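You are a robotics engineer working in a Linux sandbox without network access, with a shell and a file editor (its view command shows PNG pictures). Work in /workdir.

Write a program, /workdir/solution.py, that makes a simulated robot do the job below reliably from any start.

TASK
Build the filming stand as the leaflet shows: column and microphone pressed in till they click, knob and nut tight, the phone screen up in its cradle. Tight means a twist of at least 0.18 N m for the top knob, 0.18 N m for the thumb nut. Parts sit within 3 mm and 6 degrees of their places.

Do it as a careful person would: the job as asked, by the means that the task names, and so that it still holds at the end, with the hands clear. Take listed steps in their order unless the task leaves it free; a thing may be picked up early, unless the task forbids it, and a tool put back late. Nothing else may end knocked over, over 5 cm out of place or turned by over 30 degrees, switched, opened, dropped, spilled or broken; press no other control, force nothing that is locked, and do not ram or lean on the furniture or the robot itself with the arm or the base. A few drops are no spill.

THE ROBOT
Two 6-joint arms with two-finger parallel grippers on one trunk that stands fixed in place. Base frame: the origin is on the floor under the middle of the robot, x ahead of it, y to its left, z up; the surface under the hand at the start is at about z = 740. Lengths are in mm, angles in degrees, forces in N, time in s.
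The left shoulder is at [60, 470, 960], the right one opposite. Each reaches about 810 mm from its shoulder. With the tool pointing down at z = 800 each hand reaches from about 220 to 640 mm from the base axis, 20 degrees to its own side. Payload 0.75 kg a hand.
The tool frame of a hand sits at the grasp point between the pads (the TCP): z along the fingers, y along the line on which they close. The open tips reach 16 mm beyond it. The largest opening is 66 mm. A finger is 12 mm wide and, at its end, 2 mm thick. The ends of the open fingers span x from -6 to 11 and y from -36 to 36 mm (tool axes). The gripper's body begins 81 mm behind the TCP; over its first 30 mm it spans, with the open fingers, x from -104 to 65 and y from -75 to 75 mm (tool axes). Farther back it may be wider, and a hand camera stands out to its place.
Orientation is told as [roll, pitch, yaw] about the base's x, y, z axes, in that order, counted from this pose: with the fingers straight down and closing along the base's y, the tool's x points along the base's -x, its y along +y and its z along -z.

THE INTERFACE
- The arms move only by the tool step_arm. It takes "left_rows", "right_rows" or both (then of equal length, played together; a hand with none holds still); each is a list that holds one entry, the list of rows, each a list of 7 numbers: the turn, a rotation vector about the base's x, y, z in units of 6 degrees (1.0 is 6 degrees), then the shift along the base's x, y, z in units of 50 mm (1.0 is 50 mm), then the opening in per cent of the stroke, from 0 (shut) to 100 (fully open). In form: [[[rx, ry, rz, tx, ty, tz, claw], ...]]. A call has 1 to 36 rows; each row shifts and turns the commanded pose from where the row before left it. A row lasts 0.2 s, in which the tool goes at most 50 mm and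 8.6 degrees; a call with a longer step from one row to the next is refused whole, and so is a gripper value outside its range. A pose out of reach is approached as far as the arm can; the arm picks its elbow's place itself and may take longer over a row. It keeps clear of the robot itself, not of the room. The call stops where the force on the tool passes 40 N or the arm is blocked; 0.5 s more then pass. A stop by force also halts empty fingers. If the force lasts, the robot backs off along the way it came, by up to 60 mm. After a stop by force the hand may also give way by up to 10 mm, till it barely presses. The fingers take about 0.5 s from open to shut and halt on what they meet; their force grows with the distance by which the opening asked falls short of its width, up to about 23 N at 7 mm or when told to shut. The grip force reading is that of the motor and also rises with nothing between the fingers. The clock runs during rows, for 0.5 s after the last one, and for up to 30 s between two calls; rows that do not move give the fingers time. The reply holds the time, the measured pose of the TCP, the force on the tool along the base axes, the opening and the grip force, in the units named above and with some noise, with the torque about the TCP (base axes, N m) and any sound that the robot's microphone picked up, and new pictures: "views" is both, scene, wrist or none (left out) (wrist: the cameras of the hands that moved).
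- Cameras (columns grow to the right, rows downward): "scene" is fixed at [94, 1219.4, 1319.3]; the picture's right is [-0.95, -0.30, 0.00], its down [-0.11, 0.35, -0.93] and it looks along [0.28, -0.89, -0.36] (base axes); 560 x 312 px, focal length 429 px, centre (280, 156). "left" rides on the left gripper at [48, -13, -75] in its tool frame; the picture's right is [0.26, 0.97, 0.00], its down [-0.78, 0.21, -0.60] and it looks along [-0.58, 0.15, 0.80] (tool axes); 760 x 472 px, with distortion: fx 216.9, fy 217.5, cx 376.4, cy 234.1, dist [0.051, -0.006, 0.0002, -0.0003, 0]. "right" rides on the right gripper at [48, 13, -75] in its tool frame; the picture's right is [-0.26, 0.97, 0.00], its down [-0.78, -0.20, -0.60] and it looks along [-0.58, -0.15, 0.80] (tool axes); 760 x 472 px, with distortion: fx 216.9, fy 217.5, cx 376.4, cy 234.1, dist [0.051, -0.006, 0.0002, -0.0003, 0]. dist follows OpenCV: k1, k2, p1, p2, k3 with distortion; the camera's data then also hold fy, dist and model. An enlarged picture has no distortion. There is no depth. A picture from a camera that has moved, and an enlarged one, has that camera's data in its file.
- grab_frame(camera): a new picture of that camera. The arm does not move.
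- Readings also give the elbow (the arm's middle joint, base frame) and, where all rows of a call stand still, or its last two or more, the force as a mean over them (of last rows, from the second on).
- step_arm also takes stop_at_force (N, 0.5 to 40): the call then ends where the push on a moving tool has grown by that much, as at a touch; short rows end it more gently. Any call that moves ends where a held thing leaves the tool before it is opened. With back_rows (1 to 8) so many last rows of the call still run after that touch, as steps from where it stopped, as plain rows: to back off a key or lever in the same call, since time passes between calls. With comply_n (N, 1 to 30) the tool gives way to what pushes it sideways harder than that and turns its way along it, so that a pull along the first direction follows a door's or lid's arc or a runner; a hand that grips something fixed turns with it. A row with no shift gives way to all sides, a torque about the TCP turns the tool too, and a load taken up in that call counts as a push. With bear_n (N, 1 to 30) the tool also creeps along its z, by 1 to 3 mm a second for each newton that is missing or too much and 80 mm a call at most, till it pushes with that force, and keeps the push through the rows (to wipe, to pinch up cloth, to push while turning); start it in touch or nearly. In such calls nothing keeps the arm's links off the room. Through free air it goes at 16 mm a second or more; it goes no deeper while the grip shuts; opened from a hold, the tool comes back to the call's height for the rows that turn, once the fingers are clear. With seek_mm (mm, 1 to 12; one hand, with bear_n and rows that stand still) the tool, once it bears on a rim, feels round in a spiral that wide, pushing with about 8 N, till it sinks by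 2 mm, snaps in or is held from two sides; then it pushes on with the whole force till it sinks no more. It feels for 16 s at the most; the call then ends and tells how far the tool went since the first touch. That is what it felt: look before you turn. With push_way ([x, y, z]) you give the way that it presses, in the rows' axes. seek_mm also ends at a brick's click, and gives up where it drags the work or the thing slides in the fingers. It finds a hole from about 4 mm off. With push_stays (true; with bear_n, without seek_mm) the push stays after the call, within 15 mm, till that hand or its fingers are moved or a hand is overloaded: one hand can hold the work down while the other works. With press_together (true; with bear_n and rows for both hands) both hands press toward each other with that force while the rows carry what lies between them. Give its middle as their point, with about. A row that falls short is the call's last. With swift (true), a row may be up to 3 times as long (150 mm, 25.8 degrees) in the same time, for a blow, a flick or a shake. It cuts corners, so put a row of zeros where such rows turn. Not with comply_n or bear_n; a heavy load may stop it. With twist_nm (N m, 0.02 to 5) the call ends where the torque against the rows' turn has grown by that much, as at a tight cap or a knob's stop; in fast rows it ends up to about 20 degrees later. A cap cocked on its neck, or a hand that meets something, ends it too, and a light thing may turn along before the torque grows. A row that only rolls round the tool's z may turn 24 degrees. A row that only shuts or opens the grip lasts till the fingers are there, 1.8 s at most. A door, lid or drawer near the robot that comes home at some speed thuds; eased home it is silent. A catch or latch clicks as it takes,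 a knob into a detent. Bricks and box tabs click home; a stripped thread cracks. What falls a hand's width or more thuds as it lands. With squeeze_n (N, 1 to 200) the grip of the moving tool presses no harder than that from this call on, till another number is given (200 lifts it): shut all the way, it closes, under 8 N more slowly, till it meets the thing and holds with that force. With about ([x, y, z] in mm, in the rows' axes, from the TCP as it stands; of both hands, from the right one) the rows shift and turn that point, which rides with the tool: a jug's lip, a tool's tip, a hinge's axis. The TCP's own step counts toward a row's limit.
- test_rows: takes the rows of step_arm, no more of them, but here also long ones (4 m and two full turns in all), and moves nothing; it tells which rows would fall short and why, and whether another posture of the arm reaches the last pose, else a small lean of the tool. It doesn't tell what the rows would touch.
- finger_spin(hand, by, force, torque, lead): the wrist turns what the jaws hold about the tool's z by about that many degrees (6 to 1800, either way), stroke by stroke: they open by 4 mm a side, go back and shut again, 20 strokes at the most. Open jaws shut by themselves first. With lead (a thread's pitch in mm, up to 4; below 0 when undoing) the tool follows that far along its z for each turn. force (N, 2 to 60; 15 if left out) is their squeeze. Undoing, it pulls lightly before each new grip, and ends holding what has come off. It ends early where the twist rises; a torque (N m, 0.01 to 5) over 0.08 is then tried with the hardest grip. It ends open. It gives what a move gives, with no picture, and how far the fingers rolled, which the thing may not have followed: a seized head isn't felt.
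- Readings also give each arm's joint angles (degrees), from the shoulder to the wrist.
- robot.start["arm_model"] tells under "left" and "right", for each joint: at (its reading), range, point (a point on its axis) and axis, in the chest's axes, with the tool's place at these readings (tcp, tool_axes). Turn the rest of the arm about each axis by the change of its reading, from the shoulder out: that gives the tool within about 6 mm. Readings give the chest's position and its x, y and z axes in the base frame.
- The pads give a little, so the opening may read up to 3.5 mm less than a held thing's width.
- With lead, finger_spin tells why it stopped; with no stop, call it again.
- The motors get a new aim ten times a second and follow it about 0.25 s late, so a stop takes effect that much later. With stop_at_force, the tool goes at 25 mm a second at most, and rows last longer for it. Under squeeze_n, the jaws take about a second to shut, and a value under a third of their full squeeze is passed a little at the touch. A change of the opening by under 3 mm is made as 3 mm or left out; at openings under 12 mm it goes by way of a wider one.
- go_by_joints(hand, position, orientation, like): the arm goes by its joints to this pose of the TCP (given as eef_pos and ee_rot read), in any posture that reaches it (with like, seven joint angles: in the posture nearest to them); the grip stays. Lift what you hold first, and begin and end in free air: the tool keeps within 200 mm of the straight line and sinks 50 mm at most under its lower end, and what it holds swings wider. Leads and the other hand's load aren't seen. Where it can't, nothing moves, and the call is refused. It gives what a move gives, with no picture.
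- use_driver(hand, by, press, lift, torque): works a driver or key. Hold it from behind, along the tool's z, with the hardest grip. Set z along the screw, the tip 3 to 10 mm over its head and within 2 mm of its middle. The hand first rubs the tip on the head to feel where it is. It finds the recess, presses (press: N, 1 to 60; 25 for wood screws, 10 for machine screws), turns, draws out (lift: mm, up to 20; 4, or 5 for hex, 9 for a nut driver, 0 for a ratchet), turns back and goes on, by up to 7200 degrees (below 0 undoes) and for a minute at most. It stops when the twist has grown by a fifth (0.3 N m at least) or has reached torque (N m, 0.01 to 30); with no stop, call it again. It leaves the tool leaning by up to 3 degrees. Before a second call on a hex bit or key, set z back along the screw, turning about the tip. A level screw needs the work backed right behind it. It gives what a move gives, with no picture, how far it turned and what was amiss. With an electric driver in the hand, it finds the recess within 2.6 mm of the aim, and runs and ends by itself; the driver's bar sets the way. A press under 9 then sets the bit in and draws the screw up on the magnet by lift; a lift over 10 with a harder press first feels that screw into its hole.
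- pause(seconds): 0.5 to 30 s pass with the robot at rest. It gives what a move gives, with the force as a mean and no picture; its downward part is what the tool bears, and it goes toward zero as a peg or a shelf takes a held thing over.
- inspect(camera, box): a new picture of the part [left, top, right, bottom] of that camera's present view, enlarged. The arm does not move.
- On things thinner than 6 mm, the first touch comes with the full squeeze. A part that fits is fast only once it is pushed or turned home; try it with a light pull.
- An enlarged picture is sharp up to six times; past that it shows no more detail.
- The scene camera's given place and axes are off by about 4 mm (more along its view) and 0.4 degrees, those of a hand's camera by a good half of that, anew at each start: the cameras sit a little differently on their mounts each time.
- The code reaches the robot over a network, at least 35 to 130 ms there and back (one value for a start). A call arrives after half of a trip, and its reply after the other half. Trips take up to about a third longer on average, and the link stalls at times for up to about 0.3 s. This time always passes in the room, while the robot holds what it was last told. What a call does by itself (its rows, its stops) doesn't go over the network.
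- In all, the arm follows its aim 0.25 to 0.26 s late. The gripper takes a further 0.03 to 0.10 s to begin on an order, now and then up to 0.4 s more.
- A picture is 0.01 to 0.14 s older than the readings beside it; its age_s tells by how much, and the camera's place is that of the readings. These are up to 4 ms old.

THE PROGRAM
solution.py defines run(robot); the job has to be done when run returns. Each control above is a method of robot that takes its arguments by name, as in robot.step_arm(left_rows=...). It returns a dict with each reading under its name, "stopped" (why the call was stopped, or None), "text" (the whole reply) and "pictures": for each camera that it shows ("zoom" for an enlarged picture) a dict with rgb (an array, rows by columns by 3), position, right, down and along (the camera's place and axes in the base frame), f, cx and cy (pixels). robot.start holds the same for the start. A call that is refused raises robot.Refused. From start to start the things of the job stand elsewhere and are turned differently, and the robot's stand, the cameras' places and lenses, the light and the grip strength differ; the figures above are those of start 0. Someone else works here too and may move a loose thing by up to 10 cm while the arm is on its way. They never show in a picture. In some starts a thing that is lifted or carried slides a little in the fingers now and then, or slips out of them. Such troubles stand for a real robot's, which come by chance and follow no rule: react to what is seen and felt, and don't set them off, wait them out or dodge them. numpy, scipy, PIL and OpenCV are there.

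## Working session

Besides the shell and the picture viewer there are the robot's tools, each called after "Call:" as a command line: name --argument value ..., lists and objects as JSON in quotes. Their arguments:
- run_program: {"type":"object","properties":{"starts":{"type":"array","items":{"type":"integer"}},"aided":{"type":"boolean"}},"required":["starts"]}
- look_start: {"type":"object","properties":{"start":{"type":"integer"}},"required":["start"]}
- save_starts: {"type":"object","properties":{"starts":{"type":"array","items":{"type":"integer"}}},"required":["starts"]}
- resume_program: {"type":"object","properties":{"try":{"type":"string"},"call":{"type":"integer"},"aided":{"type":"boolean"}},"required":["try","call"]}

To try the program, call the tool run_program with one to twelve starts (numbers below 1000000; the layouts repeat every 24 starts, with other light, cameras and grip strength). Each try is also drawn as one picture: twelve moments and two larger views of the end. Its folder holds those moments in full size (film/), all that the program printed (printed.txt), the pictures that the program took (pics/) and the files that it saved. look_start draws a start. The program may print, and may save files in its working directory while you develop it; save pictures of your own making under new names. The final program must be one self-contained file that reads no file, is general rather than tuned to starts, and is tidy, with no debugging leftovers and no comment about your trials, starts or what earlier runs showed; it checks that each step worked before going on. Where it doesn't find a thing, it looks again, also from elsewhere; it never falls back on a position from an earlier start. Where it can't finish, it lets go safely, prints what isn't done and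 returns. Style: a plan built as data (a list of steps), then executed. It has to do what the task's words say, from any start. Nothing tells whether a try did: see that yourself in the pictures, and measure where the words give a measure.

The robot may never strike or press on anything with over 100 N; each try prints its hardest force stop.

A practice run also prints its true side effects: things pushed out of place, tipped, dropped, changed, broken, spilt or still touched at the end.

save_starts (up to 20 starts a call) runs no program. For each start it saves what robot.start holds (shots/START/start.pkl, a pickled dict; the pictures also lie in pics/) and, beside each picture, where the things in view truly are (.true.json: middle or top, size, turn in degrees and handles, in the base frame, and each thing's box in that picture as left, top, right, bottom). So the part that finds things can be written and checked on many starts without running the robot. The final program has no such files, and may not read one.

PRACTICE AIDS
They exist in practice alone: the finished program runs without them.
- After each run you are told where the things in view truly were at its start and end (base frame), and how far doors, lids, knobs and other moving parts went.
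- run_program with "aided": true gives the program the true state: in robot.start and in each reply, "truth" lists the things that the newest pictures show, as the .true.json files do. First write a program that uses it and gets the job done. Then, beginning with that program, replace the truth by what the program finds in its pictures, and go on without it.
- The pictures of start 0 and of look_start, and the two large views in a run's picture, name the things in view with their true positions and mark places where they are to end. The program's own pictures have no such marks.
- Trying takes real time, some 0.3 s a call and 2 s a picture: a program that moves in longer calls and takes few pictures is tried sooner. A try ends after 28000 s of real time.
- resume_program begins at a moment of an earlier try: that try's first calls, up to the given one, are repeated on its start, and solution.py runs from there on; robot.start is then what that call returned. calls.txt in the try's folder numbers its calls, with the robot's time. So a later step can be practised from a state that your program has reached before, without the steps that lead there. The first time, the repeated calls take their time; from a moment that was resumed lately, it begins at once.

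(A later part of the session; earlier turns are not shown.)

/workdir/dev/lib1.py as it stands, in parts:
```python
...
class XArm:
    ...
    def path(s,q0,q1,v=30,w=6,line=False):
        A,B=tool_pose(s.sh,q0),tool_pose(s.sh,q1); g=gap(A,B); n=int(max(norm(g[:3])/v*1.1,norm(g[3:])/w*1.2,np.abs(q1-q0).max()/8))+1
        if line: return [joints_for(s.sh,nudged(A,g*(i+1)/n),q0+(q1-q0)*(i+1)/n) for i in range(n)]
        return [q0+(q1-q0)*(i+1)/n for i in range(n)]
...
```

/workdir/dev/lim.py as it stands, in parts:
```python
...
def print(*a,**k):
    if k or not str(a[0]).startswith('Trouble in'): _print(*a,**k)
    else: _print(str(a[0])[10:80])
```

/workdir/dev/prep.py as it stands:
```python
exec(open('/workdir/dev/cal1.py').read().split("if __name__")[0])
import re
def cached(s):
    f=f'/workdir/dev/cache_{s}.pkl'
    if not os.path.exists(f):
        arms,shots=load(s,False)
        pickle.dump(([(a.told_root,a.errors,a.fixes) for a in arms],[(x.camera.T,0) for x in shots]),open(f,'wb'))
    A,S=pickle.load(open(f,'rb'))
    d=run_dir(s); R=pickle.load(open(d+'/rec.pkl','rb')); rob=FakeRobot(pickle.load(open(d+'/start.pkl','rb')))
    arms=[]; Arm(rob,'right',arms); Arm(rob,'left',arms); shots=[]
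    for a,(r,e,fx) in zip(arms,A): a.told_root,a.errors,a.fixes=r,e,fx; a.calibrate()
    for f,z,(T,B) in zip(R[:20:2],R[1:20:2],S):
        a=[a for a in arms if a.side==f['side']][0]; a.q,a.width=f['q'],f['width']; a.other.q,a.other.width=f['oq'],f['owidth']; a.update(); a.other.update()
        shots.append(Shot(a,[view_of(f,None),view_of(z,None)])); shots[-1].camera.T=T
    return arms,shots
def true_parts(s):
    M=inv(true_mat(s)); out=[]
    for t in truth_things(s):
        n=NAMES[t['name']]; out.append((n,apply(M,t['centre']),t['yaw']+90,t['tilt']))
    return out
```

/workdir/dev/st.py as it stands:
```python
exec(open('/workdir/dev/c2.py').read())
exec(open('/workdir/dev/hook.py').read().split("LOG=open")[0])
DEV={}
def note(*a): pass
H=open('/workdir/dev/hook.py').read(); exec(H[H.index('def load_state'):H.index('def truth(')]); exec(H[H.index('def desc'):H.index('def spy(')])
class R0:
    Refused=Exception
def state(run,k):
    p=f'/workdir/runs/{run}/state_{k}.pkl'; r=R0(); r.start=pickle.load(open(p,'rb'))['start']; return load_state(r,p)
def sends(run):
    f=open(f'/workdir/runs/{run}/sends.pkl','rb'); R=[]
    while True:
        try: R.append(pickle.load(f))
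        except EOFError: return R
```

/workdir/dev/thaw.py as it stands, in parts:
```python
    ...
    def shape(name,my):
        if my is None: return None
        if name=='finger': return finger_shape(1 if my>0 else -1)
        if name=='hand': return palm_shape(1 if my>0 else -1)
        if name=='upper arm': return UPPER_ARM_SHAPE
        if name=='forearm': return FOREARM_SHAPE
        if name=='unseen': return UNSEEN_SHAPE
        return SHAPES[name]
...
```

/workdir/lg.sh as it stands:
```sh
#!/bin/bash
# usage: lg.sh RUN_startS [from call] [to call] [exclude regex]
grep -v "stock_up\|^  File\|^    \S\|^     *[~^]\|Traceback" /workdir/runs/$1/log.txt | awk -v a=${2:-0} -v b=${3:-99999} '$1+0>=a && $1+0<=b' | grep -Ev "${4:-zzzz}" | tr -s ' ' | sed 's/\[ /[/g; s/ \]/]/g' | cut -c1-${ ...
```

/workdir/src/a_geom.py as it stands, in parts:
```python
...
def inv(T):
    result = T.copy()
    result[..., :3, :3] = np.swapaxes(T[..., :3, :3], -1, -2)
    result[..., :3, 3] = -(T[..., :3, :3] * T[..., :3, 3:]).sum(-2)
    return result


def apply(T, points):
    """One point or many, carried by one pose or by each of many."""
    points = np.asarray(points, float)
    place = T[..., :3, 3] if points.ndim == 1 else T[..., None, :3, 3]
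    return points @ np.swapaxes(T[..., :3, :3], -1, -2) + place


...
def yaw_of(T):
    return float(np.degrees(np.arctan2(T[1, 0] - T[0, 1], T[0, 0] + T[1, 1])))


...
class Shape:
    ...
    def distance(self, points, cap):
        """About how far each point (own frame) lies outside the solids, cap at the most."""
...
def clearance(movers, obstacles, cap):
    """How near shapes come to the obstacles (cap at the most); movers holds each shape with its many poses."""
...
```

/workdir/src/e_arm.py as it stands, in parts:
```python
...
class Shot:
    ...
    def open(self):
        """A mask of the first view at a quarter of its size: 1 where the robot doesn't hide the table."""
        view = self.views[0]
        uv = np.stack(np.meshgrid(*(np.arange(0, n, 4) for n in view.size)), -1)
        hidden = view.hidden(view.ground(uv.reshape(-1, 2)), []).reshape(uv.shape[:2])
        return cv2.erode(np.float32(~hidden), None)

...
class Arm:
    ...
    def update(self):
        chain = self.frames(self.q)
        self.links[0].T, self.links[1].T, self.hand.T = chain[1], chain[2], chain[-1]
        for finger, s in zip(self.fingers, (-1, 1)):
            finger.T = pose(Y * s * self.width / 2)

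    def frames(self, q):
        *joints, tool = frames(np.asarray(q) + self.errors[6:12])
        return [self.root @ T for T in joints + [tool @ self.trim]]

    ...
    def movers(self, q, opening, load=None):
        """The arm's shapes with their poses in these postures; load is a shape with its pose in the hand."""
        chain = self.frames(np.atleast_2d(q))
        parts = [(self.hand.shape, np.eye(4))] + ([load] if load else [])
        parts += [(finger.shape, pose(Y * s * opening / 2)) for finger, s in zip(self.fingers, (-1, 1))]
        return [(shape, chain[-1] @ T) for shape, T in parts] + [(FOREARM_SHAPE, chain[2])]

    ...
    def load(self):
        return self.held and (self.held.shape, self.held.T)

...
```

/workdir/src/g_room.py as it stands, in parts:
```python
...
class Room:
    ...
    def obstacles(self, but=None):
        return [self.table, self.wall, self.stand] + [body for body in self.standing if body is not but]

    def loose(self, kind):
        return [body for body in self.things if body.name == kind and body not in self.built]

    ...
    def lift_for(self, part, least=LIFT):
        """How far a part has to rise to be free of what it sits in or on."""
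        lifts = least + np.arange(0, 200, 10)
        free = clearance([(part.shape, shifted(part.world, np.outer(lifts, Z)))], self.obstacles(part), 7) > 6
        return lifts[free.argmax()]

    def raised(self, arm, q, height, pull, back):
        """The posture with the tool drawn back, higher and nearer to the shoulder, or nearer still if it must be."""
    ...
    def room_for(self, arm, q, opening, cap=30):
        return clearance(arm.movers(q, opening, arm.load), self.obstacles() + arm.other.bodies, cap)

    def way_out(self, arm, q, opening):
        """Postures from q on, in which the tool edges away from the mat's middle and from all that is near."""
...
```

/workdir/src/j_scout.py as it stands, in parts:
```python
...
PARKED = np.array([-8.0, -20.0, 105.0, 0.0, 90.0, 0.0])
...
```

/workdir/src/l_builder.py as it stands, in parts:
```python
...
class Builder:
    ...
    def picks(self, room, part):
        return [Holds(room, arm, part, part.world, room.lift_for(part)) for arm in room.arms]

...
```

```bash
cd /workdir; W=200 ./lg.sh 031_start9 60 160 "zzzz"; W=200 ./lg.sh 031_start9 398 412 "zzzz";  W=200 ./lg.sh 031_start0 390 412 "zzzz"; W=200 ./lg.sh 031_start3 745 760 "zzzz"
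```

```text
 61 130 try [-1.47 -1.06 0.67] [0.1 -0.38 0.55 0.13 0.03 0.5] [-1. -1. -1. -1. 1. -1.] [68. 53. 79. -105. 67. 137.]
 62 131 try [-1.27 -0.35 -0.64] [0.08 -0.21 0.43 0.03 -0.15 0.46] [-1. -1. -1. -1. 1. -1.] [68. 53. 79. -105. 67. 137.]
 63 133 try [0.35 0.32 0.86] [-0.03 -0.07 -0.08 0.02 -0.07 -0.07] [-1. -1. -1. -1. 1. -1.] [68. 53. 79. -105. 67. 137.]
 64 134 dipped [-1.31 3.49 26.91 5.07 4.69 -0.1] 27.60
 65 136 drawn [-1.03 3.47 26.86 5.58 4.56 0.3]
 66 138 enter 1 [0.71 -0.71 0.] sank 0.85 [0.05 3.3 26.75 0.44 -0.59 0.03]
 69 140 fit007 study column 0.88/575 base 0.90/432 | base[-0. 0.8 0. -0. -0. -0.2] hand[-0.4 -1.2 -0.6 0.6 0.1 0.3]
 70 142 try [0.91 -0.7 -0.1] [-0.12 -0.08 0.08 0.04 -0.14 0.19] [-1. -1. -1. -1. 1. -1.] [69. 57. 76. -107. 72. 132.]
 71 143 try [0.16 0.34 -1.05] [0.01 0.33 -0.28 -0.17 0.2 -0.21] [-1. -1. -1. -1. 1. -1.] [69. 57. 76. -107. 72. 132.]
 72 145 enter 2 None sank 1.02 [0.39 1.83 26.58 0.01 -0.42 -0.04]
 75 146 fit008 study column 0.91/596 base 0.90/438 | base[-0.1 0.6 0. -0. 0. -0.3] hand[-0.2 -0.9 -0.1 0.5 -0. 0.4]
 77 150 try [0.44 0.81 0.95] [-0.03 0.12 -0.25 -0.25 0.1 -0.09] [-1. -1. 1. -1. 1. -1.] [69. 59. 76. -110. 77. 139.]
 78 151 try [0.5 0.95 1.28] [-0.02 -0.09 -0.18 0.02 -0.18 0.02] [-1. -1. 1. -1. 1. -1.] [69. 59. 76. -110. 77. 139.]
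 79 153 try [0.1 0.03 1.61] [0.01 -0.09 -0.1 0.07 0.14 0.2] [-1. -1. 1. -1. 1. -1.] [69. 59. 76. -110. 77. 139.]
 80 154 dipped [1.13 2.54 27.43 5.04 -5.19 0.27] 27.60
 81 156 drawn [-2.09 1.34 26.59 6.3 -5.25 0.47]
 82 158 enter 3 [-0.71 -0.71 0.] sank 2.30 [-1.69 1.62 25.3 -0.22 -0.46 0.53]
 83 160 slide 6.00 19.30 [-1.34 1.5 18.64 0.37 -0.09 0.27]
 84 161 slide 12.00 6.64 [-1.13 1.24 6.87 0.24 -0.01 0.09]
 85 162 slide 18 -0.50 [-1.38 1.37 1.6 0.56 -0.03 0.11]
 87 165 grip 40.10 40.20
 90 167 fit009 study column 0.90/575 | base[0.2 0.9 0. 0. -0. -0.1] hand[-0.6 -1.2 -0.8 -0.5 0. 0.2] column[0. 0. 0.1 0.9 0. -0.4]
 90 167 GAUGE column [0.01 0.04 1.69 0.89 0. -0.41]
 90 167 STATE 1 real 297
 94 182 fit010 study base 0.92/432 column 0.76/397 | base[-0.6 -0.8 -0. 0. -0. 0.4] hand[0.6 0.8 0.8 -0.2 0.1 -0.1] column[0.4 -1. -0.1 -0.7 1. -5.6]
 98 189 try [0.73 -0.6 -0.33] [0.13 0.06 -0.14 -0.25 -0.29 -0.] [-1. -1. -1. -1. 1. 1.] [-62. 47. 76. 56. 43. 89.]
 99 190 grip 0 19.80
 100 192 press 4 0.00 [-2. 1. 11.6] 19.80
 101 193 press 7 0.21 [-0.9 -0.2 13.1] 19.80
 102 195 press 10 0.42 [-2. -0.6 16.9] 19.80
 103 196 press 13 0.52 [0.3 -0.5 17.1] 19.80
 104 198 press 16 0.44 [1.1 -1.5 19.5] 19.80
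 105 200 press 19 0.56 [1. -1.3 20.6] 19.80
 106 201 press 22 0.72 [2.2 -1.3 23.5] 19.80
 107 203 press 25 0.83 [0.9 -0.6 25.8] 19.80
 108 205 press 28 1.24 [1.9 -1.2 26.7] 19.80
 109 206 press 31 1.77 [4.4 -6.2 31.8] 19.80
 111 209 grip 40.10 39.80
 112 211 TROUBLE the column didn't click
 147 275 rss 390
 150 300 fit011 study base 0.87/778 column 0.82/366 | base[-0.4 1.2 0. -0. -0. 0.] hand[0.4 -1.2 -2. 0.4 0.2 0.]
 150 300 GAUGE column [0.54 0.11 1.67 0.35 0.09 -0.05]
 153 305 fit012 study base 0.81/545 column 0.90/467 | hand[0. -0.4 -1.9 0.5 0.1 0.] column[-0.2 -0.7 0.4 -0.5 -0.1 0.3]
 157 311 grip 0 19.20
 158 312 press 4 0.00 [2.1 1.1 9.1] 19.20
 159 314 press 7 0.25 [1.5 2.2 12.3] 19.20
 160 316 press 10 0.37 [-0.3 -0.4 14.5] 19.20
 399 713 fit048 study column 0.93/206 long s 0.99/95 boom 0.87/855 | base[-0.1 1. -0. 0. 0. 0.1] hand[-0.1 -0.1 0.6 -0.3 -0. -0.] hand[0.1 -0.9 -0.3 0.1 0. 0.]
 399 713 GAUGE boom [-0.22 0.2 0.18 -0.02 -0.13 -0.4]
 399 713 STATE 8 real 1110
 399 713 choose ===== washer [83. -310. -0.] r26^ az-25 c19 | r25^ az19 c4 [0. 0. 8.] True
 402 725 fit049 look_at x1 washer 0.91/149 | washer[0.6 -0.6 0.8 -0.1 0.2 -0.]
 406 731 grip 0 28.50
 408 733 fit050 look_at_load x1 washer 0.89/97 | washer[-0.2 -0.1 -0.8 0.7 4.2 0.3]
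 409 738 TROUBLE the right arm can't reach that far
 390 650 enter 2 [-0.71 0.71 0.] sank 0.18 [0.57 -1. 13.22 -0.3 -0.35 -0.21]
 393 651 fit059 study boom 0.92/861 column 0.83/80 long s 0.91/150 | 
 394 653 try [0.43 -0.09 1.11] [0.04 -0.06 -0.06 -0.01 -0.07 0.27] [-1. -1. -1. 1. 1. 1.] [-57. 45. 48. 41. 64. 119.]
 395 655 enter 3 None sank 0.46 [0.53 -1.14 12.94 0.14 -1.04 -0.23]
 398 656 fit060 study boom 0.91/860 column 0.94/91 long s 0.94/162 | 
 400 659 try [0.17 -0.53 1.11] [-0. 0.06 -0.32 -0.11 0.1 0.02] [-1. -1. -1. 1. 1. 1.] [-59. 47. 48. 48. 66. 117.]
 401 661 dipped [-1.14 -1.35 13.52 4.81 -5.26 0.24] 13.40
 402 662 drawn [0.01 -0.95 12.9 4.93 -4.95 -0.71]
 403 665 enter 4 [-0.71 -0.71 0.] sank 0.96 [0.42 -0.66 12.44 0.16 -0.86 -0.23]
 406 666 fit061 study boom 0.92/859 column 0.93/90 long s 0.91/157 | 
 407 668 TROUBLE the left arm can't reach that far
 408 669 TROUBLE the left arm can't reach that far
 745 1500 stroke 0.15 [-3.5 -5.1 -1.5] [-1.3 4.9 0.2 0.7 -0.1 -1.] [2.3 -1.5 21.2] 24.10
 746 1502 grip 45.50 44.90
 747 1507 screw 1.44 0.00 0
 748 1508 grip 0 23.80
 749 1514 stroke 0.14 [-6. -6.8 -0.5] [-2.3 5.6 -1.1 0.7 -0.2 -0.7] [1.2 -2.3 20.] 24.10
 750 1515 grip 45.50 45.90
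 753 1520 fit100 study long s 1.00/98 boom 0.91/583 washer 0.87/138 knob 0.89/182 weight 0.74/157 weight 0.76/178 nut 0.90/207 | base[1.1 0.2 0. 0. 0. 1.] hand[-1.1 -0.2 -0.1 -0.1 0. -0.2]
 753 1520 screw 0.95 -0.02 0
 754 1522 grip 0 23.80
 755 1523 stroke 0.08 [-1.3 -2.6 0.3] [1.2 -3.4 0.5 0.1 0.1 -0.4] [1.1 -3.2 19.7] 23.80
 756 1524 grip 45.50 45.90
 756 1524 TROUBLE the right arm can't reach that far
 758 1526 grip 45.50 45.90
```

```bash
cd /workdir; for s in 0 1 2 3 4 5 6 7 8 9 13; do echo -n "$s: "; grep -E " press [0-9]|heard|STATE [24] |didn't click" runs/031_start$s/log.txt | grep -B1 -E "STATE [24] |didn't click" | grep -v "^--" | tr -s ' ' | cut -c1-80 | paste -sd'|'; done; W=200 ./lg.sh 031_start9 150 175 "zzzz"; for s in 0 1 2 3 4 5 6 7 8 9 13; do echo -n "$s: "; awk '/choose =====/{p=$5 $6} / enter /{a=$4} /GAUGE [a-z]/{printf "%s:%s ", substr($4,1,4), a; a="-"}' runs/031_start$s/log.txt; echo; done
```

```text
0:  79 152 press 13 0.81 [ 7. -5.1 16. ] 19.50| 82 157 STATE 2 real 304| 126 231 press 13 0.75 [-3.8 -3.4 19.2] 0.00| 129 236 STATE 4 real 419
1:  91 170 press 13 0.40 [ 1.9 1.3 17.6] 19.20| 94 174 STATE 2 real 254| 132 232 press 13 0.57 [-1. 0.1 19.3] 0.00| 135 236 STATE 4 real 352
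2:  89 170 press 19 0.58 [ 2. -1.5 20.8] 19.20| 92 174 STATE 2 real 315| 136 249 press 10 3.61 [-1.9 -0.3 14.2] 0.00| 139 254 STATE 4 real 441
3:  103 198 press 16 0.35 [ 0.1 -1.2 19.8] 19.40| 106 202 STATE 2 real 356| 147 269 press 13 0.70 [-3. -3.2 20.6] 0.00| 150 273 STATE 4 real 468
4:  139 286 press 13 0.49 [ 1. -0.2 18.1] 19.20| 142 291 STATE 2 real 423| 180 351 press 10 2.62 [ 2.8 1.7 14.5] 0.00| 183 356 STATE 4 real 508
5:  98 192 press 13 0.39 [ 4. -2.9 15.7] 19.30| 101 196 STATE 2 real 289| 152 289 press 13 3.41 [ 3.6 1.1 15.8] 0.00| 155 294 STATE 4 real 426
6:  97 193 press 19 0.30 [ 2.3 -4.5 23.5] 19.30| 100 197 STATE 2 real 416| 139 267 press 7 1.23 [ 1.6 0.7 11. ] 0.00| 142 271 STATE 4 real 518
7:  94 178 press 19 0.21 [ 3.9 2.9 22.6] 19.20| 97 182 STATE 2 real 348| 142 256 press 13 0.31 [-4.3 -2.8 20.4] 0.00| 145 260 STATE 4 real 458
8:  134 254 press 19 0.70 [ 3.1 -2.3 20.6] 19.40| 137 258 STATE 2 real 552| 179 335 press 13 2.12 [-2.5 0.3 17.7] 0.00| 182 339 STATE 4 real 669
9:  109 206 press 31 1.77 [ 4.4 -6.2 31.8] 19.80| 112 211 TROUBLE the column didn't click| 162 319 press 16 0.50 [ 1.7 1.7 19.4] 19.20| 165 323 STATE 2 real 513| 205 382 press 13 0.55 [-0.7 -1.4 19. ] 0.00| 208 387 STATE 4 real 614
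13:  145 301 press 16 0.42 [-4.3 -4.6 19.2] 6.80| 148 305 STATE 2 real 430| 191 385 press 10 4.68 [-4.3 -4.2 15.6] 0.00| 194 390 STATE 4 real 536
 150 300 fit011 study base 0.87/778 column 0.82/366 | base[-0.4 1.2 0. -0. -0. 0.] hand[0.4 -1.2 -2. 0.4 0.2 0.]
 150 300 GAUGE column [0.54 0.11 1.67 0.35 0.09 -0.05]
 153 305 fit012 study base 0.81/545 column 0.90/467 | hand[0. -0.4 -1.9 0.5 0.1 0.] column[-0.2 -0.7 0.4 -0.5 -0.1 0.3]
 157 311 grip 0 19.20
 158 312 press 4 0.00 [2.1 1.1 9.1] 19.20
 159 314 press 7 0.25 [1.5 2.2 12.3] 19.20
 160 316 press 10 0.37 [-0.3 -0.4 14.5] 19.20
 161 317 press 13 0.38 [-1.1 -0.2 16.6] 19.20
 162 319 > heard: snap
 162 319 press 16 0.50 [1.7 1.7 19.4] 19.20
 164 321 grip 40.10 40.20
 165 323 STATE 2 real 513
 165 323 choose ===== microphone [44. -268. 5.] r20^ az76 c25 | r70u az90 c0 [0. 0. 56.] True
 167 328 fit013 look_at x1 microp 0.95/269 | 
 171 333 grip 0 21.20
 173 336 fit014 look_at_load x1 microp 0.91/233 | microp[-1. -0.5 -0.8 0.1 0.4 -0.3]
0: colu:0 micr:0 shor:0 yoke:1 yoke:2 long:1 boom:3 wash:0 knob:0 lamp:0 lamp:0 weig:0 weig:0 nut:1 crad:0 phon:1 
1: colu:0 micr:0 shor:1 yoke:0 long:1 boom:0 wash:1 knob:2 knob:- lamp:0 lamp:0 weig:0 weig:0 nut:1 nut:- nut:- nut:- 
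2: colu:1 micr:0 shor:2 yoke:1 long:0 boom:1 wash:0 knob:0 knob:- lamp:0 lamp:0 weig:0 weig:0 nut:0 crad:0 phon:1 
3: colu:1 micr:0 shor:0 yoke:0 long:0 boom:4 wash:1 knob:0 lamp:0 lamp:0 weig:0 weig:0 nut:0 nut:- crad:0 phon:0 
4: colu:0 micr:0 shor:0 yoke:7 long:5 boom:1 wash:0 knob:0 lamp:0 lamp:0 weig:2 weig:3 nut:0 nut:- crad:0 phon:0 
5: colu:0 micr:1 shor:0 yoke:2 long:1 boom:2 wash:1 knob:1 lamp:3 
6: colu:0 micr:0 shor:0 yoke:0 long:1 boom:1 wash:0 knob:0 knob:- lamp:0 lamp:0 weig:0 weig:0 nut:0 crad:0 phon:0 
7: colu:0 micr:0 shor:1 yoke:1 long:1 boom:1 wash:0 knob:0 lamp:0 lamp:0 weig:0 weig:0 nut:0 crad:0 phon:1 
8: colu:4 micr:0 shor:0 yoke:2 long:0 boom:2 wash:0 knob:0 lamp:2 lamp:0 weig:0 weig:0 nut:0 crad:0 phon:0 
9: colu:3 colu:- micr:0 shor:0 yoke:2 long:1 boom:2 wash:0 knob:0 lamp:0 lamp:0 weig:0 weig:0 nut:0 nut:- nut:- crad:0 phon:0 
13: colu:0 micr:0 shor:1 yoke:2 long:0 boom:0 wash:0 knob:1 lamp:0 
```

```bash
cd /workdir; W=200 ./lg.sh 031_start0 362 480 "zzzz" | head -60
```

```text
 363 614 fit055 study boom 0.92/713 column 0.86/152 long s 0.94/168 | base[0.1 0.8 0. 0. -0. 0.] hand[-0.6 -1.4 -0.3 0.4 -0. 0.2] hand[0.6 0.6 -1.1 -0.6 0.2 -0.1] boom[0.2 0.1 -0.9 -0.4 0.3 -0.5] long
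 366 616 fit056 study boom 0.93/844 column 0.85/130 long s 0.90/180 | hand[-0. -0.1 -0.7 0.2 0.1 -0.1] hand[0.3 0.6 -0.4 -0.3 -0. 0.1]
 368 620 try [-2.47 -1.01 -1.72] [-0.31 -0.13 0.64 0.39 -0.17 -0.47] [-1. -1. -1. 1. 1. 1.] [-57. 46. 46. 41. 66. 119.]
 369 622 try [-1.27 -0.97 -2.83] [-0.14 -0.14 0.85 0.26 -0.64 -0.64] [-1. -1. -1. 1. 1. 1.] [-57. 46. 46. 41. 66. 119.]
 370 623 try [0.45 -0.33 1.79] [-0.01 -0.12 0.03 0.2 -0.17 0.07] [-1. -1. -1. 1. 1. 1.] [-57. 46. 46. 41. 66. 119.]
 371 625 enter 0 None sank 1.01 [1.29 0.63 12.39 -0.15 -0.63 0.16]
 374 626 fit057 study boom 0.92/868 column 0.89/76 long s 0.89/169 | 
 376 630 try [-0.52 -0.21 -2.66] [-0.06 0.27 -0.08 -0.02 0.15 -0.24] [-1. -1. -1. 1. 1. 1.] [-54. 44. 48. 33. 63. 121.]
 377 632 try [0.01 -0.07 -0.23] [-0.07 0.25 -0.4 0.15 0.38 -0.23] [-1. -1. -1. 1. 1. 1.] [-54. 44. 48. 33. 63. 121.]
 378 633 dipped [2.25 2.33 14.14 -4.9 4.52 0.22] 13.40
 379 634 drawn [-0.91 -0.18 12.18 -5.07 4.75 0.45]
 380 637 enter 1 [0.71 0.71 0.] sank 1.65 [-0.47 0.15 11.75 -0.24 0.07 0.28]
 383 638 fit058 study boom 0.92/867 column 0.93/88 long s 0.89/151 | 
 385 641 try [-0. 0.48 -2.33] [-0.02 0.06 0.4 0.43 -0.22 -0.53] [-1. -1. -1. -1. 1. 1.] [-57. 40. 61. 48. 54. 107.]
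 386 643 try [-2.44 1.02 -0.6] [-0.16 -0.33 0.61 0.02 0.15 -0.58] [-1. -1. -1. -1. 1. 1.] [-57. 40. 61. 48. 54. 107.]
 387 644 try [-0.62 -0.22 -0.66] [-0.08 0.03 0.06 0.07 0.05 -0.19] [-1. -1. -1. -1. 1. 1.] [-57. 40. 61. 48. 54. 107.]
 388 646 dipped [-1.37 1.38 13.51 -5.07 -5.01 0.11] 13.40
 389 647 drawn [0.59 -0.69 13.41 -5.15 -4.81 0.57]
 390 650 enter 2 [-0.71 0.71 0.] sank 0.18 [0.57 -1. 13.22 -0.3 -0.35 -0.21]
 393 651 fit059 study boom 0.92/861 column 0.83/80 long s 0.91/150 | 
 394 653 try [0.43 -0.09 1.11] [0.04 -0.06 -0.06 -0.01 -0.07 0.27] [-1. -1. -1. 1. 1. 1.] [-57. 45. 48. 41. 64. 119.]
 395 655 enter 3 None sank 0.46 [0.53 -1.14 12.94 0.14 -1.04 -0.23]
 398 656 fit060 study boom 0.91/860 column 0.94/91 long s 0.94/162 | 
 400 659 try [0.17 -0.53 1.11] [-0. 0.06 -0.32 -0.11 0.1 0.02] [-1. -1. -1. 1. 1. 1.] [-59. 47. 48. 48. 66. 117.]
 401 661 dipped [-1.14 -1.35 13.52 4.81 -5.26 0.24] 13.40
 402 662 drawn [0.01 -0.95 12.9 4.93 -4.95 -0.71]
 403 665 enter 4 [-0.71 -0.71 0.] sank 0.96 [0.42 -0.66 12.44 0.16 -0.86 -0.23]
 406 666 fit061 study boom 0.92/859 column 0.93/90 long s 0.91/157 | 
 407 668 TROUBLE the left arm can't reach that far
 408 669 TROUBLE the left arm can't reach that far
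 443 736 rss 435
 444 736 fit062 look_at_load x1 boom 0.90/340 | 
 444 736 choose ===== boom [-211. 430. 297.] l5u az-12 c0 | l43^ az-1 c41 [-39. 0. 11.] True
 447 760 fit063 look_at_load x1 boom 0.87/333 | 
 450 765 fit064 study boom 0.95/439 column 0.93/179 long s 0.96/164 | hand[-0.2 -1.5 -1.3 0.1 -0. 0.] hand[0. 1. -0.6 -0.2 0. 0.] boom[-0.4 1.3 0.4 -3.6 -0.3 -3.3]
 453 767 fit065 study boom 0.96/691 column 0.89/174 long s 0.97/132 | hand[0.2 -1. -0. -0.3 0. -0.1] boom[0.6 -1.2 -0.8 3.3 0.1 3.1]
 455 771 try [-0.62 -1.32 1.4] [-0.19 0.11 -0.32 0.29 0.16 -0.43] [-1. -1. -1. 1. 1. 1.] [-56. 46. 46. 39. 66. 119.]
 456 773 try [1.25 -0.87 0.15] [0.05 0.35 -0.63 -0.02 0.08 0.23] [-1. -1. -1. 1. 1. 1.] [-56. 46. 46. 39. 66. 119.]
 457 774 try [0.42 -0.04 -2.78] [0.02 0.38 -0.23 0.01 0.11 0.02] [-1. -1. -1. 1. 1. 1.] [-56. 46. 46. 39. 66. 119.]
 458 776 enter 0 None sank -0.27 [-0.1 -0.62 13.67 -0.31 -0.7 -0.05]
 461 777 fit066 study boom 0.93/857 column 0.75/99 long s 0.99/133 | hand[0.7 0.3 -0.3 -0.1 0.1 0.3]
 463 780 try [-0.7 -0.51 -1.17] [-0.12 0.02 0.23 0.22 -0.13 -0.35] [-1. -1. -1. 1. 1. 1.] [-54. 44. 46. 31. 64. 122.]
 464 782 dipped [1.56 0.41 13.55 -5.11 4.48 -0.18] 13.40
 465 783 drawn [-0.64 0.22 11.7 -5.11 4.76 0.34]
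 466 786 enter 1 [0.71 0.71 0.] sank 1.89 [-0.57 -0.21 11.51 -0.36 0.02 0.01]
 469 787 fit067 study boom 0.93/854 column 0.88/115 long s 0.98/134 | 
 471 790 try [-0.77 -0.65 0.18] [-0.07 0. -0.1 -0.17 0.09 0.02] [-1. -1. -1. -1. 1. 1.] [-57. 40. 60. 46. 55. 108.]
 472 792 try [0.56 0.21 0.83] [0. 0.05 -0.17 0.16 0.14 -0.29] [-1. -1. -1. -1. 1. 1.] [-57. 40. 60. 46. 55. 108.]
 473 793 dipped [-1.25 0.86 13.23 -5.08 -5.16 -0.01] 13.40
 474 795 drawn [0.42 -0.69 10.4 -4.91 -4.7 0.25]
 475 797 enter 2 [-0.71 0.71 0.] sank 2.10 [-0.52 0.11 11.3 -0.27 -0.38 -0.03]
 478 798 fit068 study boom 0.92/841 column 0.88/115 long s 0.99/137 | 
 479 800 try [-0.97 -0.53 -2.33] [-0.04 -0.24 0.87 0.01 -0.68 -0.28] [-1. -1. -1. 1. 1. 1.] [-56. 45. 47. 39. 65. 120.]
 480 802 try [-0.97 0.53 -2.93] [-0.06 -0.21 0.94 0.24 -0.46 -0.31] [-1. -1. -1. 1. 1. 1.] [-56. 45. 47. 39. 65. 120.]
```

```bash
cd /workdir; cat > dev/x15.py <<'E'
import sys,os; sys.path.insert(0,'dev')
from st import *
np.set_printoptions(precision=1,suppress=True,linewidth=200)
run='031_start9'; b=state(run,13); S=sends(run); room=b.room
R,L=room.arms
r=[r for r in S if r['call']==708][0]; print([ (x['call'],x['q'],x['who']) for x in S if x['side']=='right' and 670<x['call']<709], r['q0'])
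q=[x for x in S if x['side']=='right' and x['call']<701][-1]['q']
L.q=PARKED.copy(); L.update(); R.q=q; R.width=66; R.update()
for (name,m) in zip(('palm','f1','f2','forearm'),R.movers(q,66)):
    print(name,min((clearance([m],[x],60)[0],x.name) for x in room.obstacles()+L.bodies))
print(R.hand.place,R.hand.T[:3,:3])
for tight in (0,1):
    way=room.way_out(R,q,66) if tight else [q]
    print([R.frames(w)[-1][:3,3].round() for w in way])
    for lift in room.LIFTS:
        a=room.raised(R,way[-1],*lift); p1=np.linspace(way[-1],a,15); p2=np.linspace(a,PARKED,30)
        print(lift,a,room.room_for(R,p1,66).min().round(),room.room_for(R,p2,66).min().round())
E
python3 dev/x15.py
```

```text
[(671, array([ -7.8, -20.1, 104.9,  -0.2,  90. ,   0. ]), ['follow', 'travel', 'park', 'approach']), (683, array([  70.6,   37.1,  109.3, -145.5,   45.3,  -20.6]), ['follow', 'travel', 'post_watcher', 'run']), (708, array([ -7.8, -19.8, 104.8,  -0.3,  89.7,   0.1]), ['follow', 'travel', 'park', 'stand_back'])] [  70.6   33.5  108.6 -145.7   45.7  -20.6]
palm (np.float64(26.128249675836514), 'stand')
f1 (np.float64(52.2366858265726), 'stand')
f2 (np.float64(37.68328012250948), 'boom')
forearm (np.float64(36.26931354546696), 'stand')
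[-84.6  30.5 115.7] [[ 0.2  0.7  0.7]
 [ 0.2 -0.7  0.7]
 [ 1.  -0.  -0.3]]
[array([-85.,  31., 116.])]
(0, 0, 0) [  70.6   37.1  109.3 -145.5   45.3  -20.6] 26.0 -8.0
(40, 0, 0) [  70.6   31.   110.  -142.1   41.   -25.3] 11.0 -7.0
(10, 0, 50) [  74.    28.9  120.1 -142.8   48.5  -20.4] -5.0 -5.0
(90, 20, 0) [  71.    21.4  114.3 -137.2   37.2  -31.3] -8.0 -7.0
(70, 20, 70) [  76.3   13.8  128.  -135.4   44.   -28.4] 4.0 22.0
(160, 60, 0) [  72.     6.6  119.9 -125.8   31.8  -44.3] -6.0 30.0
(140, 40, 90) [  79.    -3.   131.4 -119.7   37.5  -46.5] 2.0 30.0
(250, 130, 0) [ 74.4 -14.2 124.3 -96.7  28.1 -76.5] -6.0 30.0
(320, 240, 0) [  82.6  -38.4  128.4 -145.5   45.3  -20.6] -1.0 30.0
[array([-85.,  31., 116.]), array([-85.,  31., 116.])]
(0, 0, 0) [  70.6   37.1  109.3 -145.5   45.3  -20.6] 26.0 -8.0
(40, 0, 0) [  70.6   31.   110.  -142.1   41.   -25.3] 11.0 -7.0
(10, 0, 50) [  74.    28.9  120.1 -142.8   48.5  -20.4] -5.0 -5.0
(90, 20, 0) [  71.    21.4  114.3 -137.2   37.2  -31.3] -8.0 -7.0
(70, 20, 70) [  76.3   13.8  128.  -135.4   44.   -28.4] 4.0 22.0
(160, 60, 0) [  72.     6.6  119.9 -125.8   31.8  -44.3] -6.0 30.0
(140, 40, 90) [  79.    -3.   131.4 -119.7   37.5  -46.5] 2.0 30.0
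(250, 130, 0) [ 74.4 -14.2 124.3 -96.7  28.1 -76.5] -6.0 30.0
(320, 240, 0) [  82.6  -38.4  128.4 -145.5   45.3  -20.6] -1.0 30.0
```

```bash
cd /workdir; W=250 ./lg.sh 031_start10 0 100 "zzzz" | head -30; grep stock_up runs/031_start10/log.txt | head -2 | cut -c1-700; cat dev/mock.py; ls shots
```

```text
 34 56 rss 354
 34 56 survey [7.4 -3.2 2.7 -0. -0.2 0.4 0.1 0. 0.4 -0. -1.7 -3.5 2.5 1. -2.1 -0. 0. -0.] [9.9 -2.3 -0.3 -0. 0.2 0.6 0.2 -0.1 -0.2 -1.3 1.7 -3.6 -3.1 1.2 0.2 0.1 0.1 -0.]
 34 56 STATE 0 real 111
 34 56 ASIDE long spacer 28.73 inf [120. 480. -6.]
 36 88 fit001 look_at x1 long s 0.97/374 | long s[-0.8 0.2 0. 0.2 -0.1 -1.1]
 40 94 grip 0 29.00
 42 96 fit002 look_at_load x1 long s 1.00/255 | long s[0.1 0.6 -0.4 -0.4 1. 0.1]
 44 102 fit003 look_at_load x1 long s 0.96/248 | 
 48 107 grip 49.60 50.00
 50 109 fit004 look_at x1 long s 0.96/285 | long s[2.1 0.5 0.6 0.4 -0.2 -0.3]
 50 109 TROUBLE no hand can bring the column to its place
 85 171 rss 403
 85 171 TROUBLE no hand can bring the column to its place
  34    56 seek stock_up 0 leafl[237 -80   0] base[-15   0   0] yoke[142 321   0] boom[-12 270   0] cradl[-105  204    0] phone[ -90 -200   12] colum[ 100 -165    0] colum[ 85 -69  16] lamp[   5 -237    0] lamp[ -68 -304    0] long [105  37   0] short[129  85   0] micro[ -90 -365    1] micro[  61 -348    5] weigh[ -46 -374    0] weigh[-147 -313    0] knob[ 104 -310    0] washe[  46 -310    0] nut[ 148 -246    0]
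  85   171 seek stock_up 0 leafl[237 -80   0] base[-15   0   0] yoke[142 321   1] boom[-12 270   0] cradl[-105  204    0] phone[ -90 -200   11] colum[ 100 -165    0] colum[ 85 -69  16] lamp[   5 -237    0] lamp[ -68 -304    0] long [123 481  -6] short[129  85   1] micro[ -90 -365    1] micro[  62 -348    5] weigh[ -46 -374    0] weigh[-147 -313    0] knob[ 104 -310    0] washe[  46 -310    0] nut[ 149 -246    0]
# mock.py LAYOUT|RUN[:K] ... : runs the plan on a perfect kinematic robot with perfect sight
exec(open('/workdir/dev/prep.py').read())
H=open('/workdir/dev/hook.py').read(); exec(H[H.index('def load_state'):H.index('def truth(')]); exec(H[H.index('def desc'):H.index('def spy(')])
import traceback
DEV={}; M=dict(t=0,calls=0,turned=0,worst=[]); V=os.environ.get('V','')
def note(*a):
    if a[0] in('TURN','ASIDE') or V: print('   ',*['%.1f'%x if isinstance(x,float) else x for x in a])
Lag.aim=lambda s,q,ways=0: q+0
Lag.learn=lambda *a: None
def send(s,aims,openings=None):
    if openings is not None: s.opening=openings[-1]
    aims=np.array(aims); room=M['b'].room; who=sys._getframe(2).f_code.co_name
    M['t']+=.2*len(aims)+.65; M['calls']+=1
    if who=='travel':
        r=min(room.room_for(s,q,s.width if openings is None else openings[i])[0] for i,q in enumerate(aims))
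        if r<3: print('    close travel',s.side,round(r,1))
    s.q=aims[-1].copy(); s.aim=s.q.copy()
    if s.opening>0: s.width=min(s.opening,66)
    elif s.hold and not s.held: s.width=max(s.hold.width-.8,0)
    s.update()
Arm.send=send; Arm.sync=lambda s: None
def bear(s,start,force): s.clicks+=force>10 and s.hold.part.name!='base'; M['t']+=1.7; return 0
Arm.bear_down=bear
_stroke=Arm.stroke
def stroke(s,axis,start,angle,opening):
    shut=s.opening==0; M['turned']=M['turned']+angle if shut else 0; _stroke(s,axis,start,angle,opening)
    M['h']=M.get('h',0)-shut*angle/360*PITCH
    return .1+.25*(shut and M['h']<0)
Arm.stroke=stroke
def pic(s,points=None): M['calls']+=1; M['t']+=.15
Arm.picture=pic
Scout.match=lambda s,*a: True
def study(s,arms,host,mouth,span,radii=None):
    M['calls']+=2
    if host.name in('knob','nut'): M['h']=host.T[2,3]-[x for x in PLAN if x.part==host.name][0].seat[2]
    return {b:.9 for b in s.room.things}
Scout.study=study
Scout.take_stock=lambda s: print('    STOCK')
_choose=Builder.choose
def choose(s,step):
    t=time.time(); r=_choose(s,step); h=r[1]; c=h[0].cost+h[1].cost
    if c>60 or not r[2] or V or time.time()-t>5 or step.part in os.environ.get('SHOW',''): print('   ',step.part,r[0].place.round(),desc(h[0]),'|',desc(h[1]),apply(h[0].grasp,PINCH).round(),'' if r[2] else 'via %s'%h[1].part.place.round(),'%.0fs'%(time.time()-t))
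    return r
Builder.choose=choose
class R0:
    Refused=Exception
def builder_for(a):
    if a.isdigit():
        s=int(a); arms,shots=cached(s); b=Builder(arms[0].robot); room=b.room; room.arms[:]=arms; room.locate_stand()
        room.things=[Body(n,SHAPES[n],T) for n,T in pickle.load(open(f'/workdir/dev/found_{s}.pkl','rb')) if n!='leaflet']
        if s==7: [x for x in room.things if x.name=='column'][0].T=pose((100,-165,4))
        room.built=[room.things[0]]; room.things.append(Body('leaflet',SHAPES['leaflet'],Search(shots,[]).leaflet()))
        for x in arms: x.q=PARKED.copy(); x.aim=x.q.copy(); x.width=x.opening=66; x.update()
        return b,0
    run,k=(a+':0').split(':')[:2]; p=f'/workdir/runs/{run}/state_{k}.pkl'; r=R0(); r.start=pickle.load(open(p,'rb'))['start']; b=load_state(r,p)
    for x in b.room.arms: x.q=PARKED.copy(); x.aim=x.q.copy(); x.width=x.opening=66; x.update()
    return b,int(k)
def play(a):
    b,k=builder_for(a); M.update(b=b,t=0,calls=0); t0=time.time(); print('==',a)
    try:
        for step in PLAN[k:int(os.environ.get('TO',99))]: b.carry_out(step)
        b.retire()
    except Trouble as e: print('    GAVE UP',e)
    except Exception: traceback.print_exc()
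    print('    sim %.0f s, %d calls, cpu %.0f s'%(M['t'],M['calls'],time.time()-t0)); return b
if __name__=='__main__':
    for a in sys.argv[1:]: play(a)
0
1
10
11
12
13
2
3
4
5
6
7
8
9
```

View /workdir/runs/031_start10/film.png

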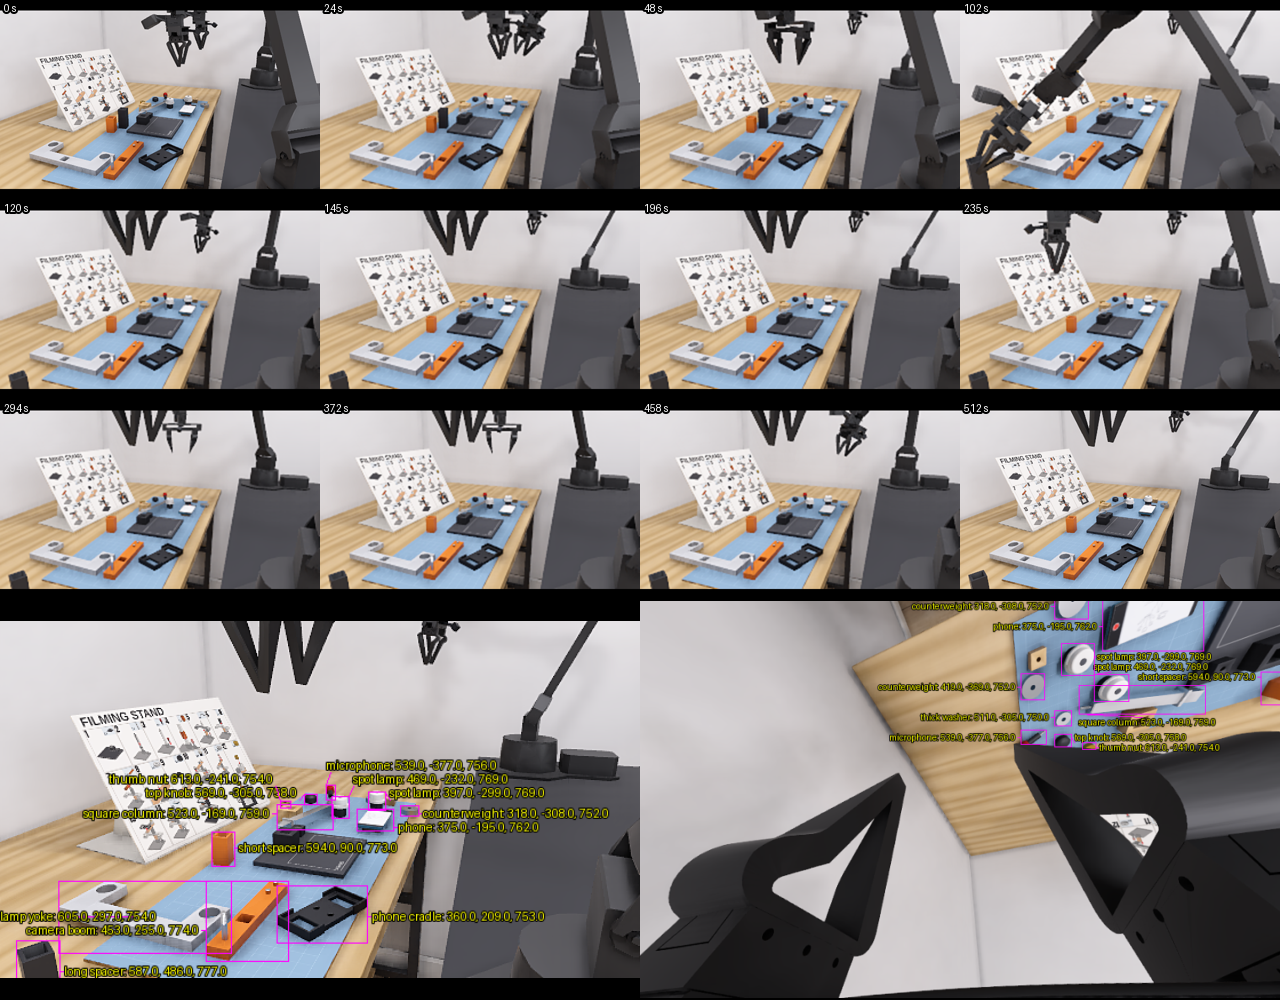

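```bash
cd /workdir; cat > dev/x16.py <<'E'
import sys,os; sys.path.insert(0,'dev')
from st import *
np.set_printoptions(precision=1,suppress=True,linewidth=200)
b=state('031_start10',0); room=b.room; col=room.loose('column')[0]
print(col.world)
for z in range(0,220,15):
    p=apply(col.world,np.array([0,0,z]))
    d=sorted((round(float(x.shape.distance(apply(inv(x.world),p[None]),80)[0])),x.name) for x in room.standing if x is not col)[:2]
    print(z,p,d)
print(room.lift_for(col))
for p in b.picks(room,col):
    print(np.isfinite(p.bounds).any(1).sum(),len(p.bounds),np.sort(p.costs)[:5])
E
python3 dev/x16.py; ls runs/031_start10/pics | head -30 | paste -sd' '
```

```text
[[  0.    1.   -0.2  84.7]
 [  0.   -0.2  -1.  -69.2]
 [ -1.    0.   -0.   16.1]
 [  0.    0.    0.    1. ]]
0 [ 84.7 -69.2  16.1] [(15, 'base'), (74, 'column rest')]
15 [ 81.1 -83.7  15.7] [(12, 'base'), (59, 'column rest')]
30 [ 77.5 -98.2  15.2] [(14, 'base'), (45, 'column rest')]
45 [  73.8 -112.8   14.7] [(28, 'base'), (30, 'column rest')]
60 [  70.2 -127.3   14.2] [(15, 'column rest'), (43, 'base')]
75 [  66.6 -141.9   13.8] [(12, 'column rest'), (58, 'base')]
90 [  63.  -156.4   13.3] [(15, 'column rest'), (72, 'base')]
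105 [  59.3 -171.    12.8] [(19, 'column rest'), (66, 'lamp')]
120 [  55.7 -185.5   12.4] [(22, 'column rest'), (53, 'lamp')]
135 [  52.1 -200.1   11.9] [(26, 'column rest'), (41, 'lamp')]
150 [  48.5 -214.6   11.4] [(28, 'lamp'), (30, 'column rest')]
165 [  44.8 -229.2   11. ] [(22, 'lamp'), (42, 'column rest')]
180 [  41.2 -243.7   10.5] [(18, 'lamp'), (51, 'washer')]
195 [  37.6 -258.3   10. ] [(19, 'lamp'), (38, 'washer')]
210 [  34.  -272.8    9.5] [(24, 'washer'), (27, 'lamp')]
40.0
36 72 [inf inf inf inf inf]
0 72 [inf inf inf inf inf]
000_left.json 000_left.png 000_right.json 000_right.png 000_scene.json 000_scene.png 004_right.json 004_right.png 005_zoom.json 005_zoom.png 008_right.json 008_right.png 009_zoom.json 009_zoom.png 011_right.json 011_right.png 012_zoom.json 012_zoom.png 015_right.json 015_right.png 016_zoom.json 016_zoom.png 019_right.json 019_right.png 020_zoom.json 020_zoom.png 024_left.json 024_left.png 025_zoom.json 025_zoom.png
```

```bash
cd /workdir; cat > dev/x17.py <<'E'
import sys,os; sys.path.insert(0,'dev')
from st import *
np.set_printoptions(precision=1,suppress=True,linewidth=200)
for s in (0,1,2,3,4,6,7,8,9):
    run='031_start%d'%s; out={'boom':[],'yoke':[]}
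    for k in range(6,20):
        p=f'runs/{run}/state_{k}.pkl'
        if not os.path.exists(p): continue
        d=pickle.load(open(p,'rb')); B={d['things'][i][0]:d['things'][i][1] for i in d['built']}
        for n in out:
            if n in B: out[n].append(yaw_of(B['column']@B[n]))
    print(s,'boom',np.array(out['boom']),'yoke',np.array(out['yoke']))
E
python3 dev/x17.py; ls runs/031_start6/pics | tail -3; ls runs/031_start6 | grep -v state; ls shots/0 shots/0/pics; cat shots/0/pics/000_scene.true.json | head -50
```

```text
0 boom [ 0.3 -0.1 -0.2 -1.6 -0.9 -0.1 -0.9 -0.5 -0.3 -0.7 -1.  -0.3] yoke [-0.4  0.   0.   0.3  0.1 -1.5 -1.4 -1.6 -1.7 -1.7 -1.6 -1.4  0.1  0.3]
1 boom [-0.3 -0.7 -0.5 -1.1 -0.2 -0.7 -0.9 -0.7  0.  -1.4] yoke [ 0.4  0.3  0.4  0.8  0.1 -1.  -0.5 -0.7 -0.4 -0.3 -0.  -1.5]
2 boom [ 0.4  0.2  0.1 -0.7 -1.  -0.1 -0.9 -0.1 -0.3 -1.  -0.8 -0.8] yoke [-0.6 -0.4 -0.1 -0.2 -0.1 -2.2 -1.1 -0.9 -1.3 -0.9 -1.  -1.5  0.5  0.7]
3 boom [-0.  -0.1  0.3 -1.6 -0.8 -0.5 -1.  -0.4 -0.3 -1.2 -0.   0. ] yoke [-0.5 -0.4 -0.3 -0.4 -0.2 -1.3 -0.9 -0.9 -0.9 -0.6 -0.5  0.  -0.2 -0.3]
4 boom [-0.1 -0.1  0.2 -2.2 -1.4 -1.4 -1.1  0.   0.1 -2.  -0.9 -0.8] yoke [-1.2 -0.2 -0.4 -0.4 -0.2 -1.6 -1.9 -2.1 -1.2 -0.7 -0.6 -1.9 -0.1 -0.2]
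6 boom [-0.1 -0.4 -0.2 -2.4 -0.8  0.  -1.2 -0.3 -0.5 -1.4 -1.7 -1.5] yoke [-0.7  1.9  2.   2.1  2.1 -0.2 -0.   0.  -0.8 -0.1 -0.2 -0.5  0.9  1.3]
7 boom [ 0.   0.1 -0.3 -1.1  0.1  0.3 -0.2  0.1  0.2 -1.6 -1.1 -1.2] yoke [ 1.3  1.   0.8  0.9  0.9 -1.   0.2  0.8  0.4  0.6  0.9 -0.8  0.1  1. ]
8 boom [ 0.1  0.   0.1 -1.8 -0.6 -0.9 -0.6 -0.3 -0.1 -2.4 -1.4 -1. ] yoke [ 0.3  0.7  0.4  0.7  0.7 -0.3 -0.7 -0.4  0.1  0.3  0.4 -1.6  0.8  0.9]
9 boom [-0.5 -0.2 -0.2  1.  -0.5 -0.4 -0.7  0.1 -0.1 -2.2 -1.6 -1. ] yoke [-0.4 -0.4 -0.3 -0.7 -0.2  0.3 -0.8 -0.7 -0.7 -0.3 -0.4 -1.2 -0.4  0.1]
975_zoom.png
976_right.json
976_right.png
calls.txt
film
film.png
fits
log.txt
pics
printed.txt
sends.pkl
solution.py
shots/0:
pics
start.pkl

shots/0/pics:
000_left.json
000_left.png
000_left.true.json
000_right.json
000_right.png
000_right.true.json
000_scene.json
000_scene.png
000_scene.true.json
{"time_s": 0.0, "things": [{"name": "short spacer", "centre": [423.0, 122.0, 773.0], "size": [30.0, 30.0, 55.0], "yaw": -163.0, "tilt": 0, "foot_top_z": [746.0, 801.0], "box": [283, 172, 293, 193]}, {"name": "long spacer", "centre": [383.0, 22.0, 783.0], "size": [30.0, 30.0, 75.0], "yaw": -8.0, "tilt": 0, "foot_top_z": [746.0, 821.0], "box": [303, 154, 316, 181]}, {"name": "lamp yoke", "centre": [625.0, 328.0, 754.0], "size": [234.0, 92.0, 16.0], "yaw": 90.0, "tilt": 0, "foot_top_z": [746.0, 762.0], "box": [154, 187, 227, 239]}, {"name": "spot lamp", "centre": [634.0, -249.0, 769.0], "size": [40.0, 40.0, 46.0], "yaw": -109.0, "tilt": 0, "foot_top_z": [746.0, 792.0], "box": [258, 130, 269, 141]}, {"name": "spot lamp", "centre": [630.0, -358.0, 769.0], "size": [40.0, 40.0, 46.0], "yaw": -91.0, "tilt": 0, "foot_top_z": [746.0, 792.0], "box": [268, 122, 278, 135]}, {"name": "camera boom", "centre": [503.0,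 255.0, 774.0], "size": [32.0, 190.0, 56.0], "yaw": 0.0, "tilt": 0, "foot_top_z": [746.0, 801.0], "box": [226, 186, 263, 225]}, {"name": "thick washer", "centre": [544.0, -369.0, 750.0], "size": [30.0, 29.0, 9.0], "yaw": 93.0, "tilt": 0, "foot_top_z": [746.0, 755.0]}, {"name": "counterweight", "centre": [503.0, -154.0, 752.0], "size": [42.0, 40.0, 12.0], "yaw": 10.0, "tilt": 0, "foot_top_z": [746.0, 758.0], "box": [283, 150, 295, 157]}, {"name": "counterweight", "centre": [551.0, -256.0, 752.0], "size": [42.0, 40.0, 12.0], "yaw": -65.0, "tilt": 0, "foot_top_z": [746.0, 758.0], "box": [279, 139, 290, 144]}, {"name": "phone cradle", "centre": [381.0, 343.0, 753.0], "size": [125.0, 63.0, 15.0], "yaw": 91.0, "tilt": 0, "foot_top_z": [746.0, 761.0], "box": [258, 212, 297, 246]}, {"name": "phone", "centre": [425.0, -195.0, 762.0], "size": [118.0, 56.0, 9.0], "yaw": -90.0, "tilt": 0, "foot_top_z": [758.0, 767.0], "box": [301, 142, 324, 156]}, {"name": "square column", "centre": [567.0, -157.0, 759.0], "size": [30.0, 30.0, 218.0], "yaw": -122.0, "tilt": 92, "foot_top_z": [740.0, 777.0], "box": [246, 142, 295, 159]}, {"name": "top knob", "centre": [488.0, -359.0, 758.0], "size": [32.0, 31.0, 24.0], "yaw": -180.0, "tilt": 0, "foot_top_z": [746.0, 770.0], "box": [303, 131, 311, 137]}, {"name": "thumb nut", "centre": [395.0, -282.0, 754.0], "size": [26.0, 25.0, 16.0], "yaw": 101.0, "tilt": 0, "foot_top_z": [746.0, 762.0], "box": [322, 141, 329, 147]}, {"name": "microphone", "centre": [498.0, -300.0, 756.0], "size": [23.0, 23.0, 74.0], "yaw": -12.0, "tilt": 83, "foot_top_z": [740.0, 772.0], "box": [292, 137, 310, 143]}, {"name": "stand base", "centre": [500.0, 5.0, 767.0], "size": [170.0, 170.0, 42.0], "yaw": -90.0, "tilt": 0, "foot_top_z": [746.0, 788.0], "box": [242, 153, 303, 185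]}]}
```

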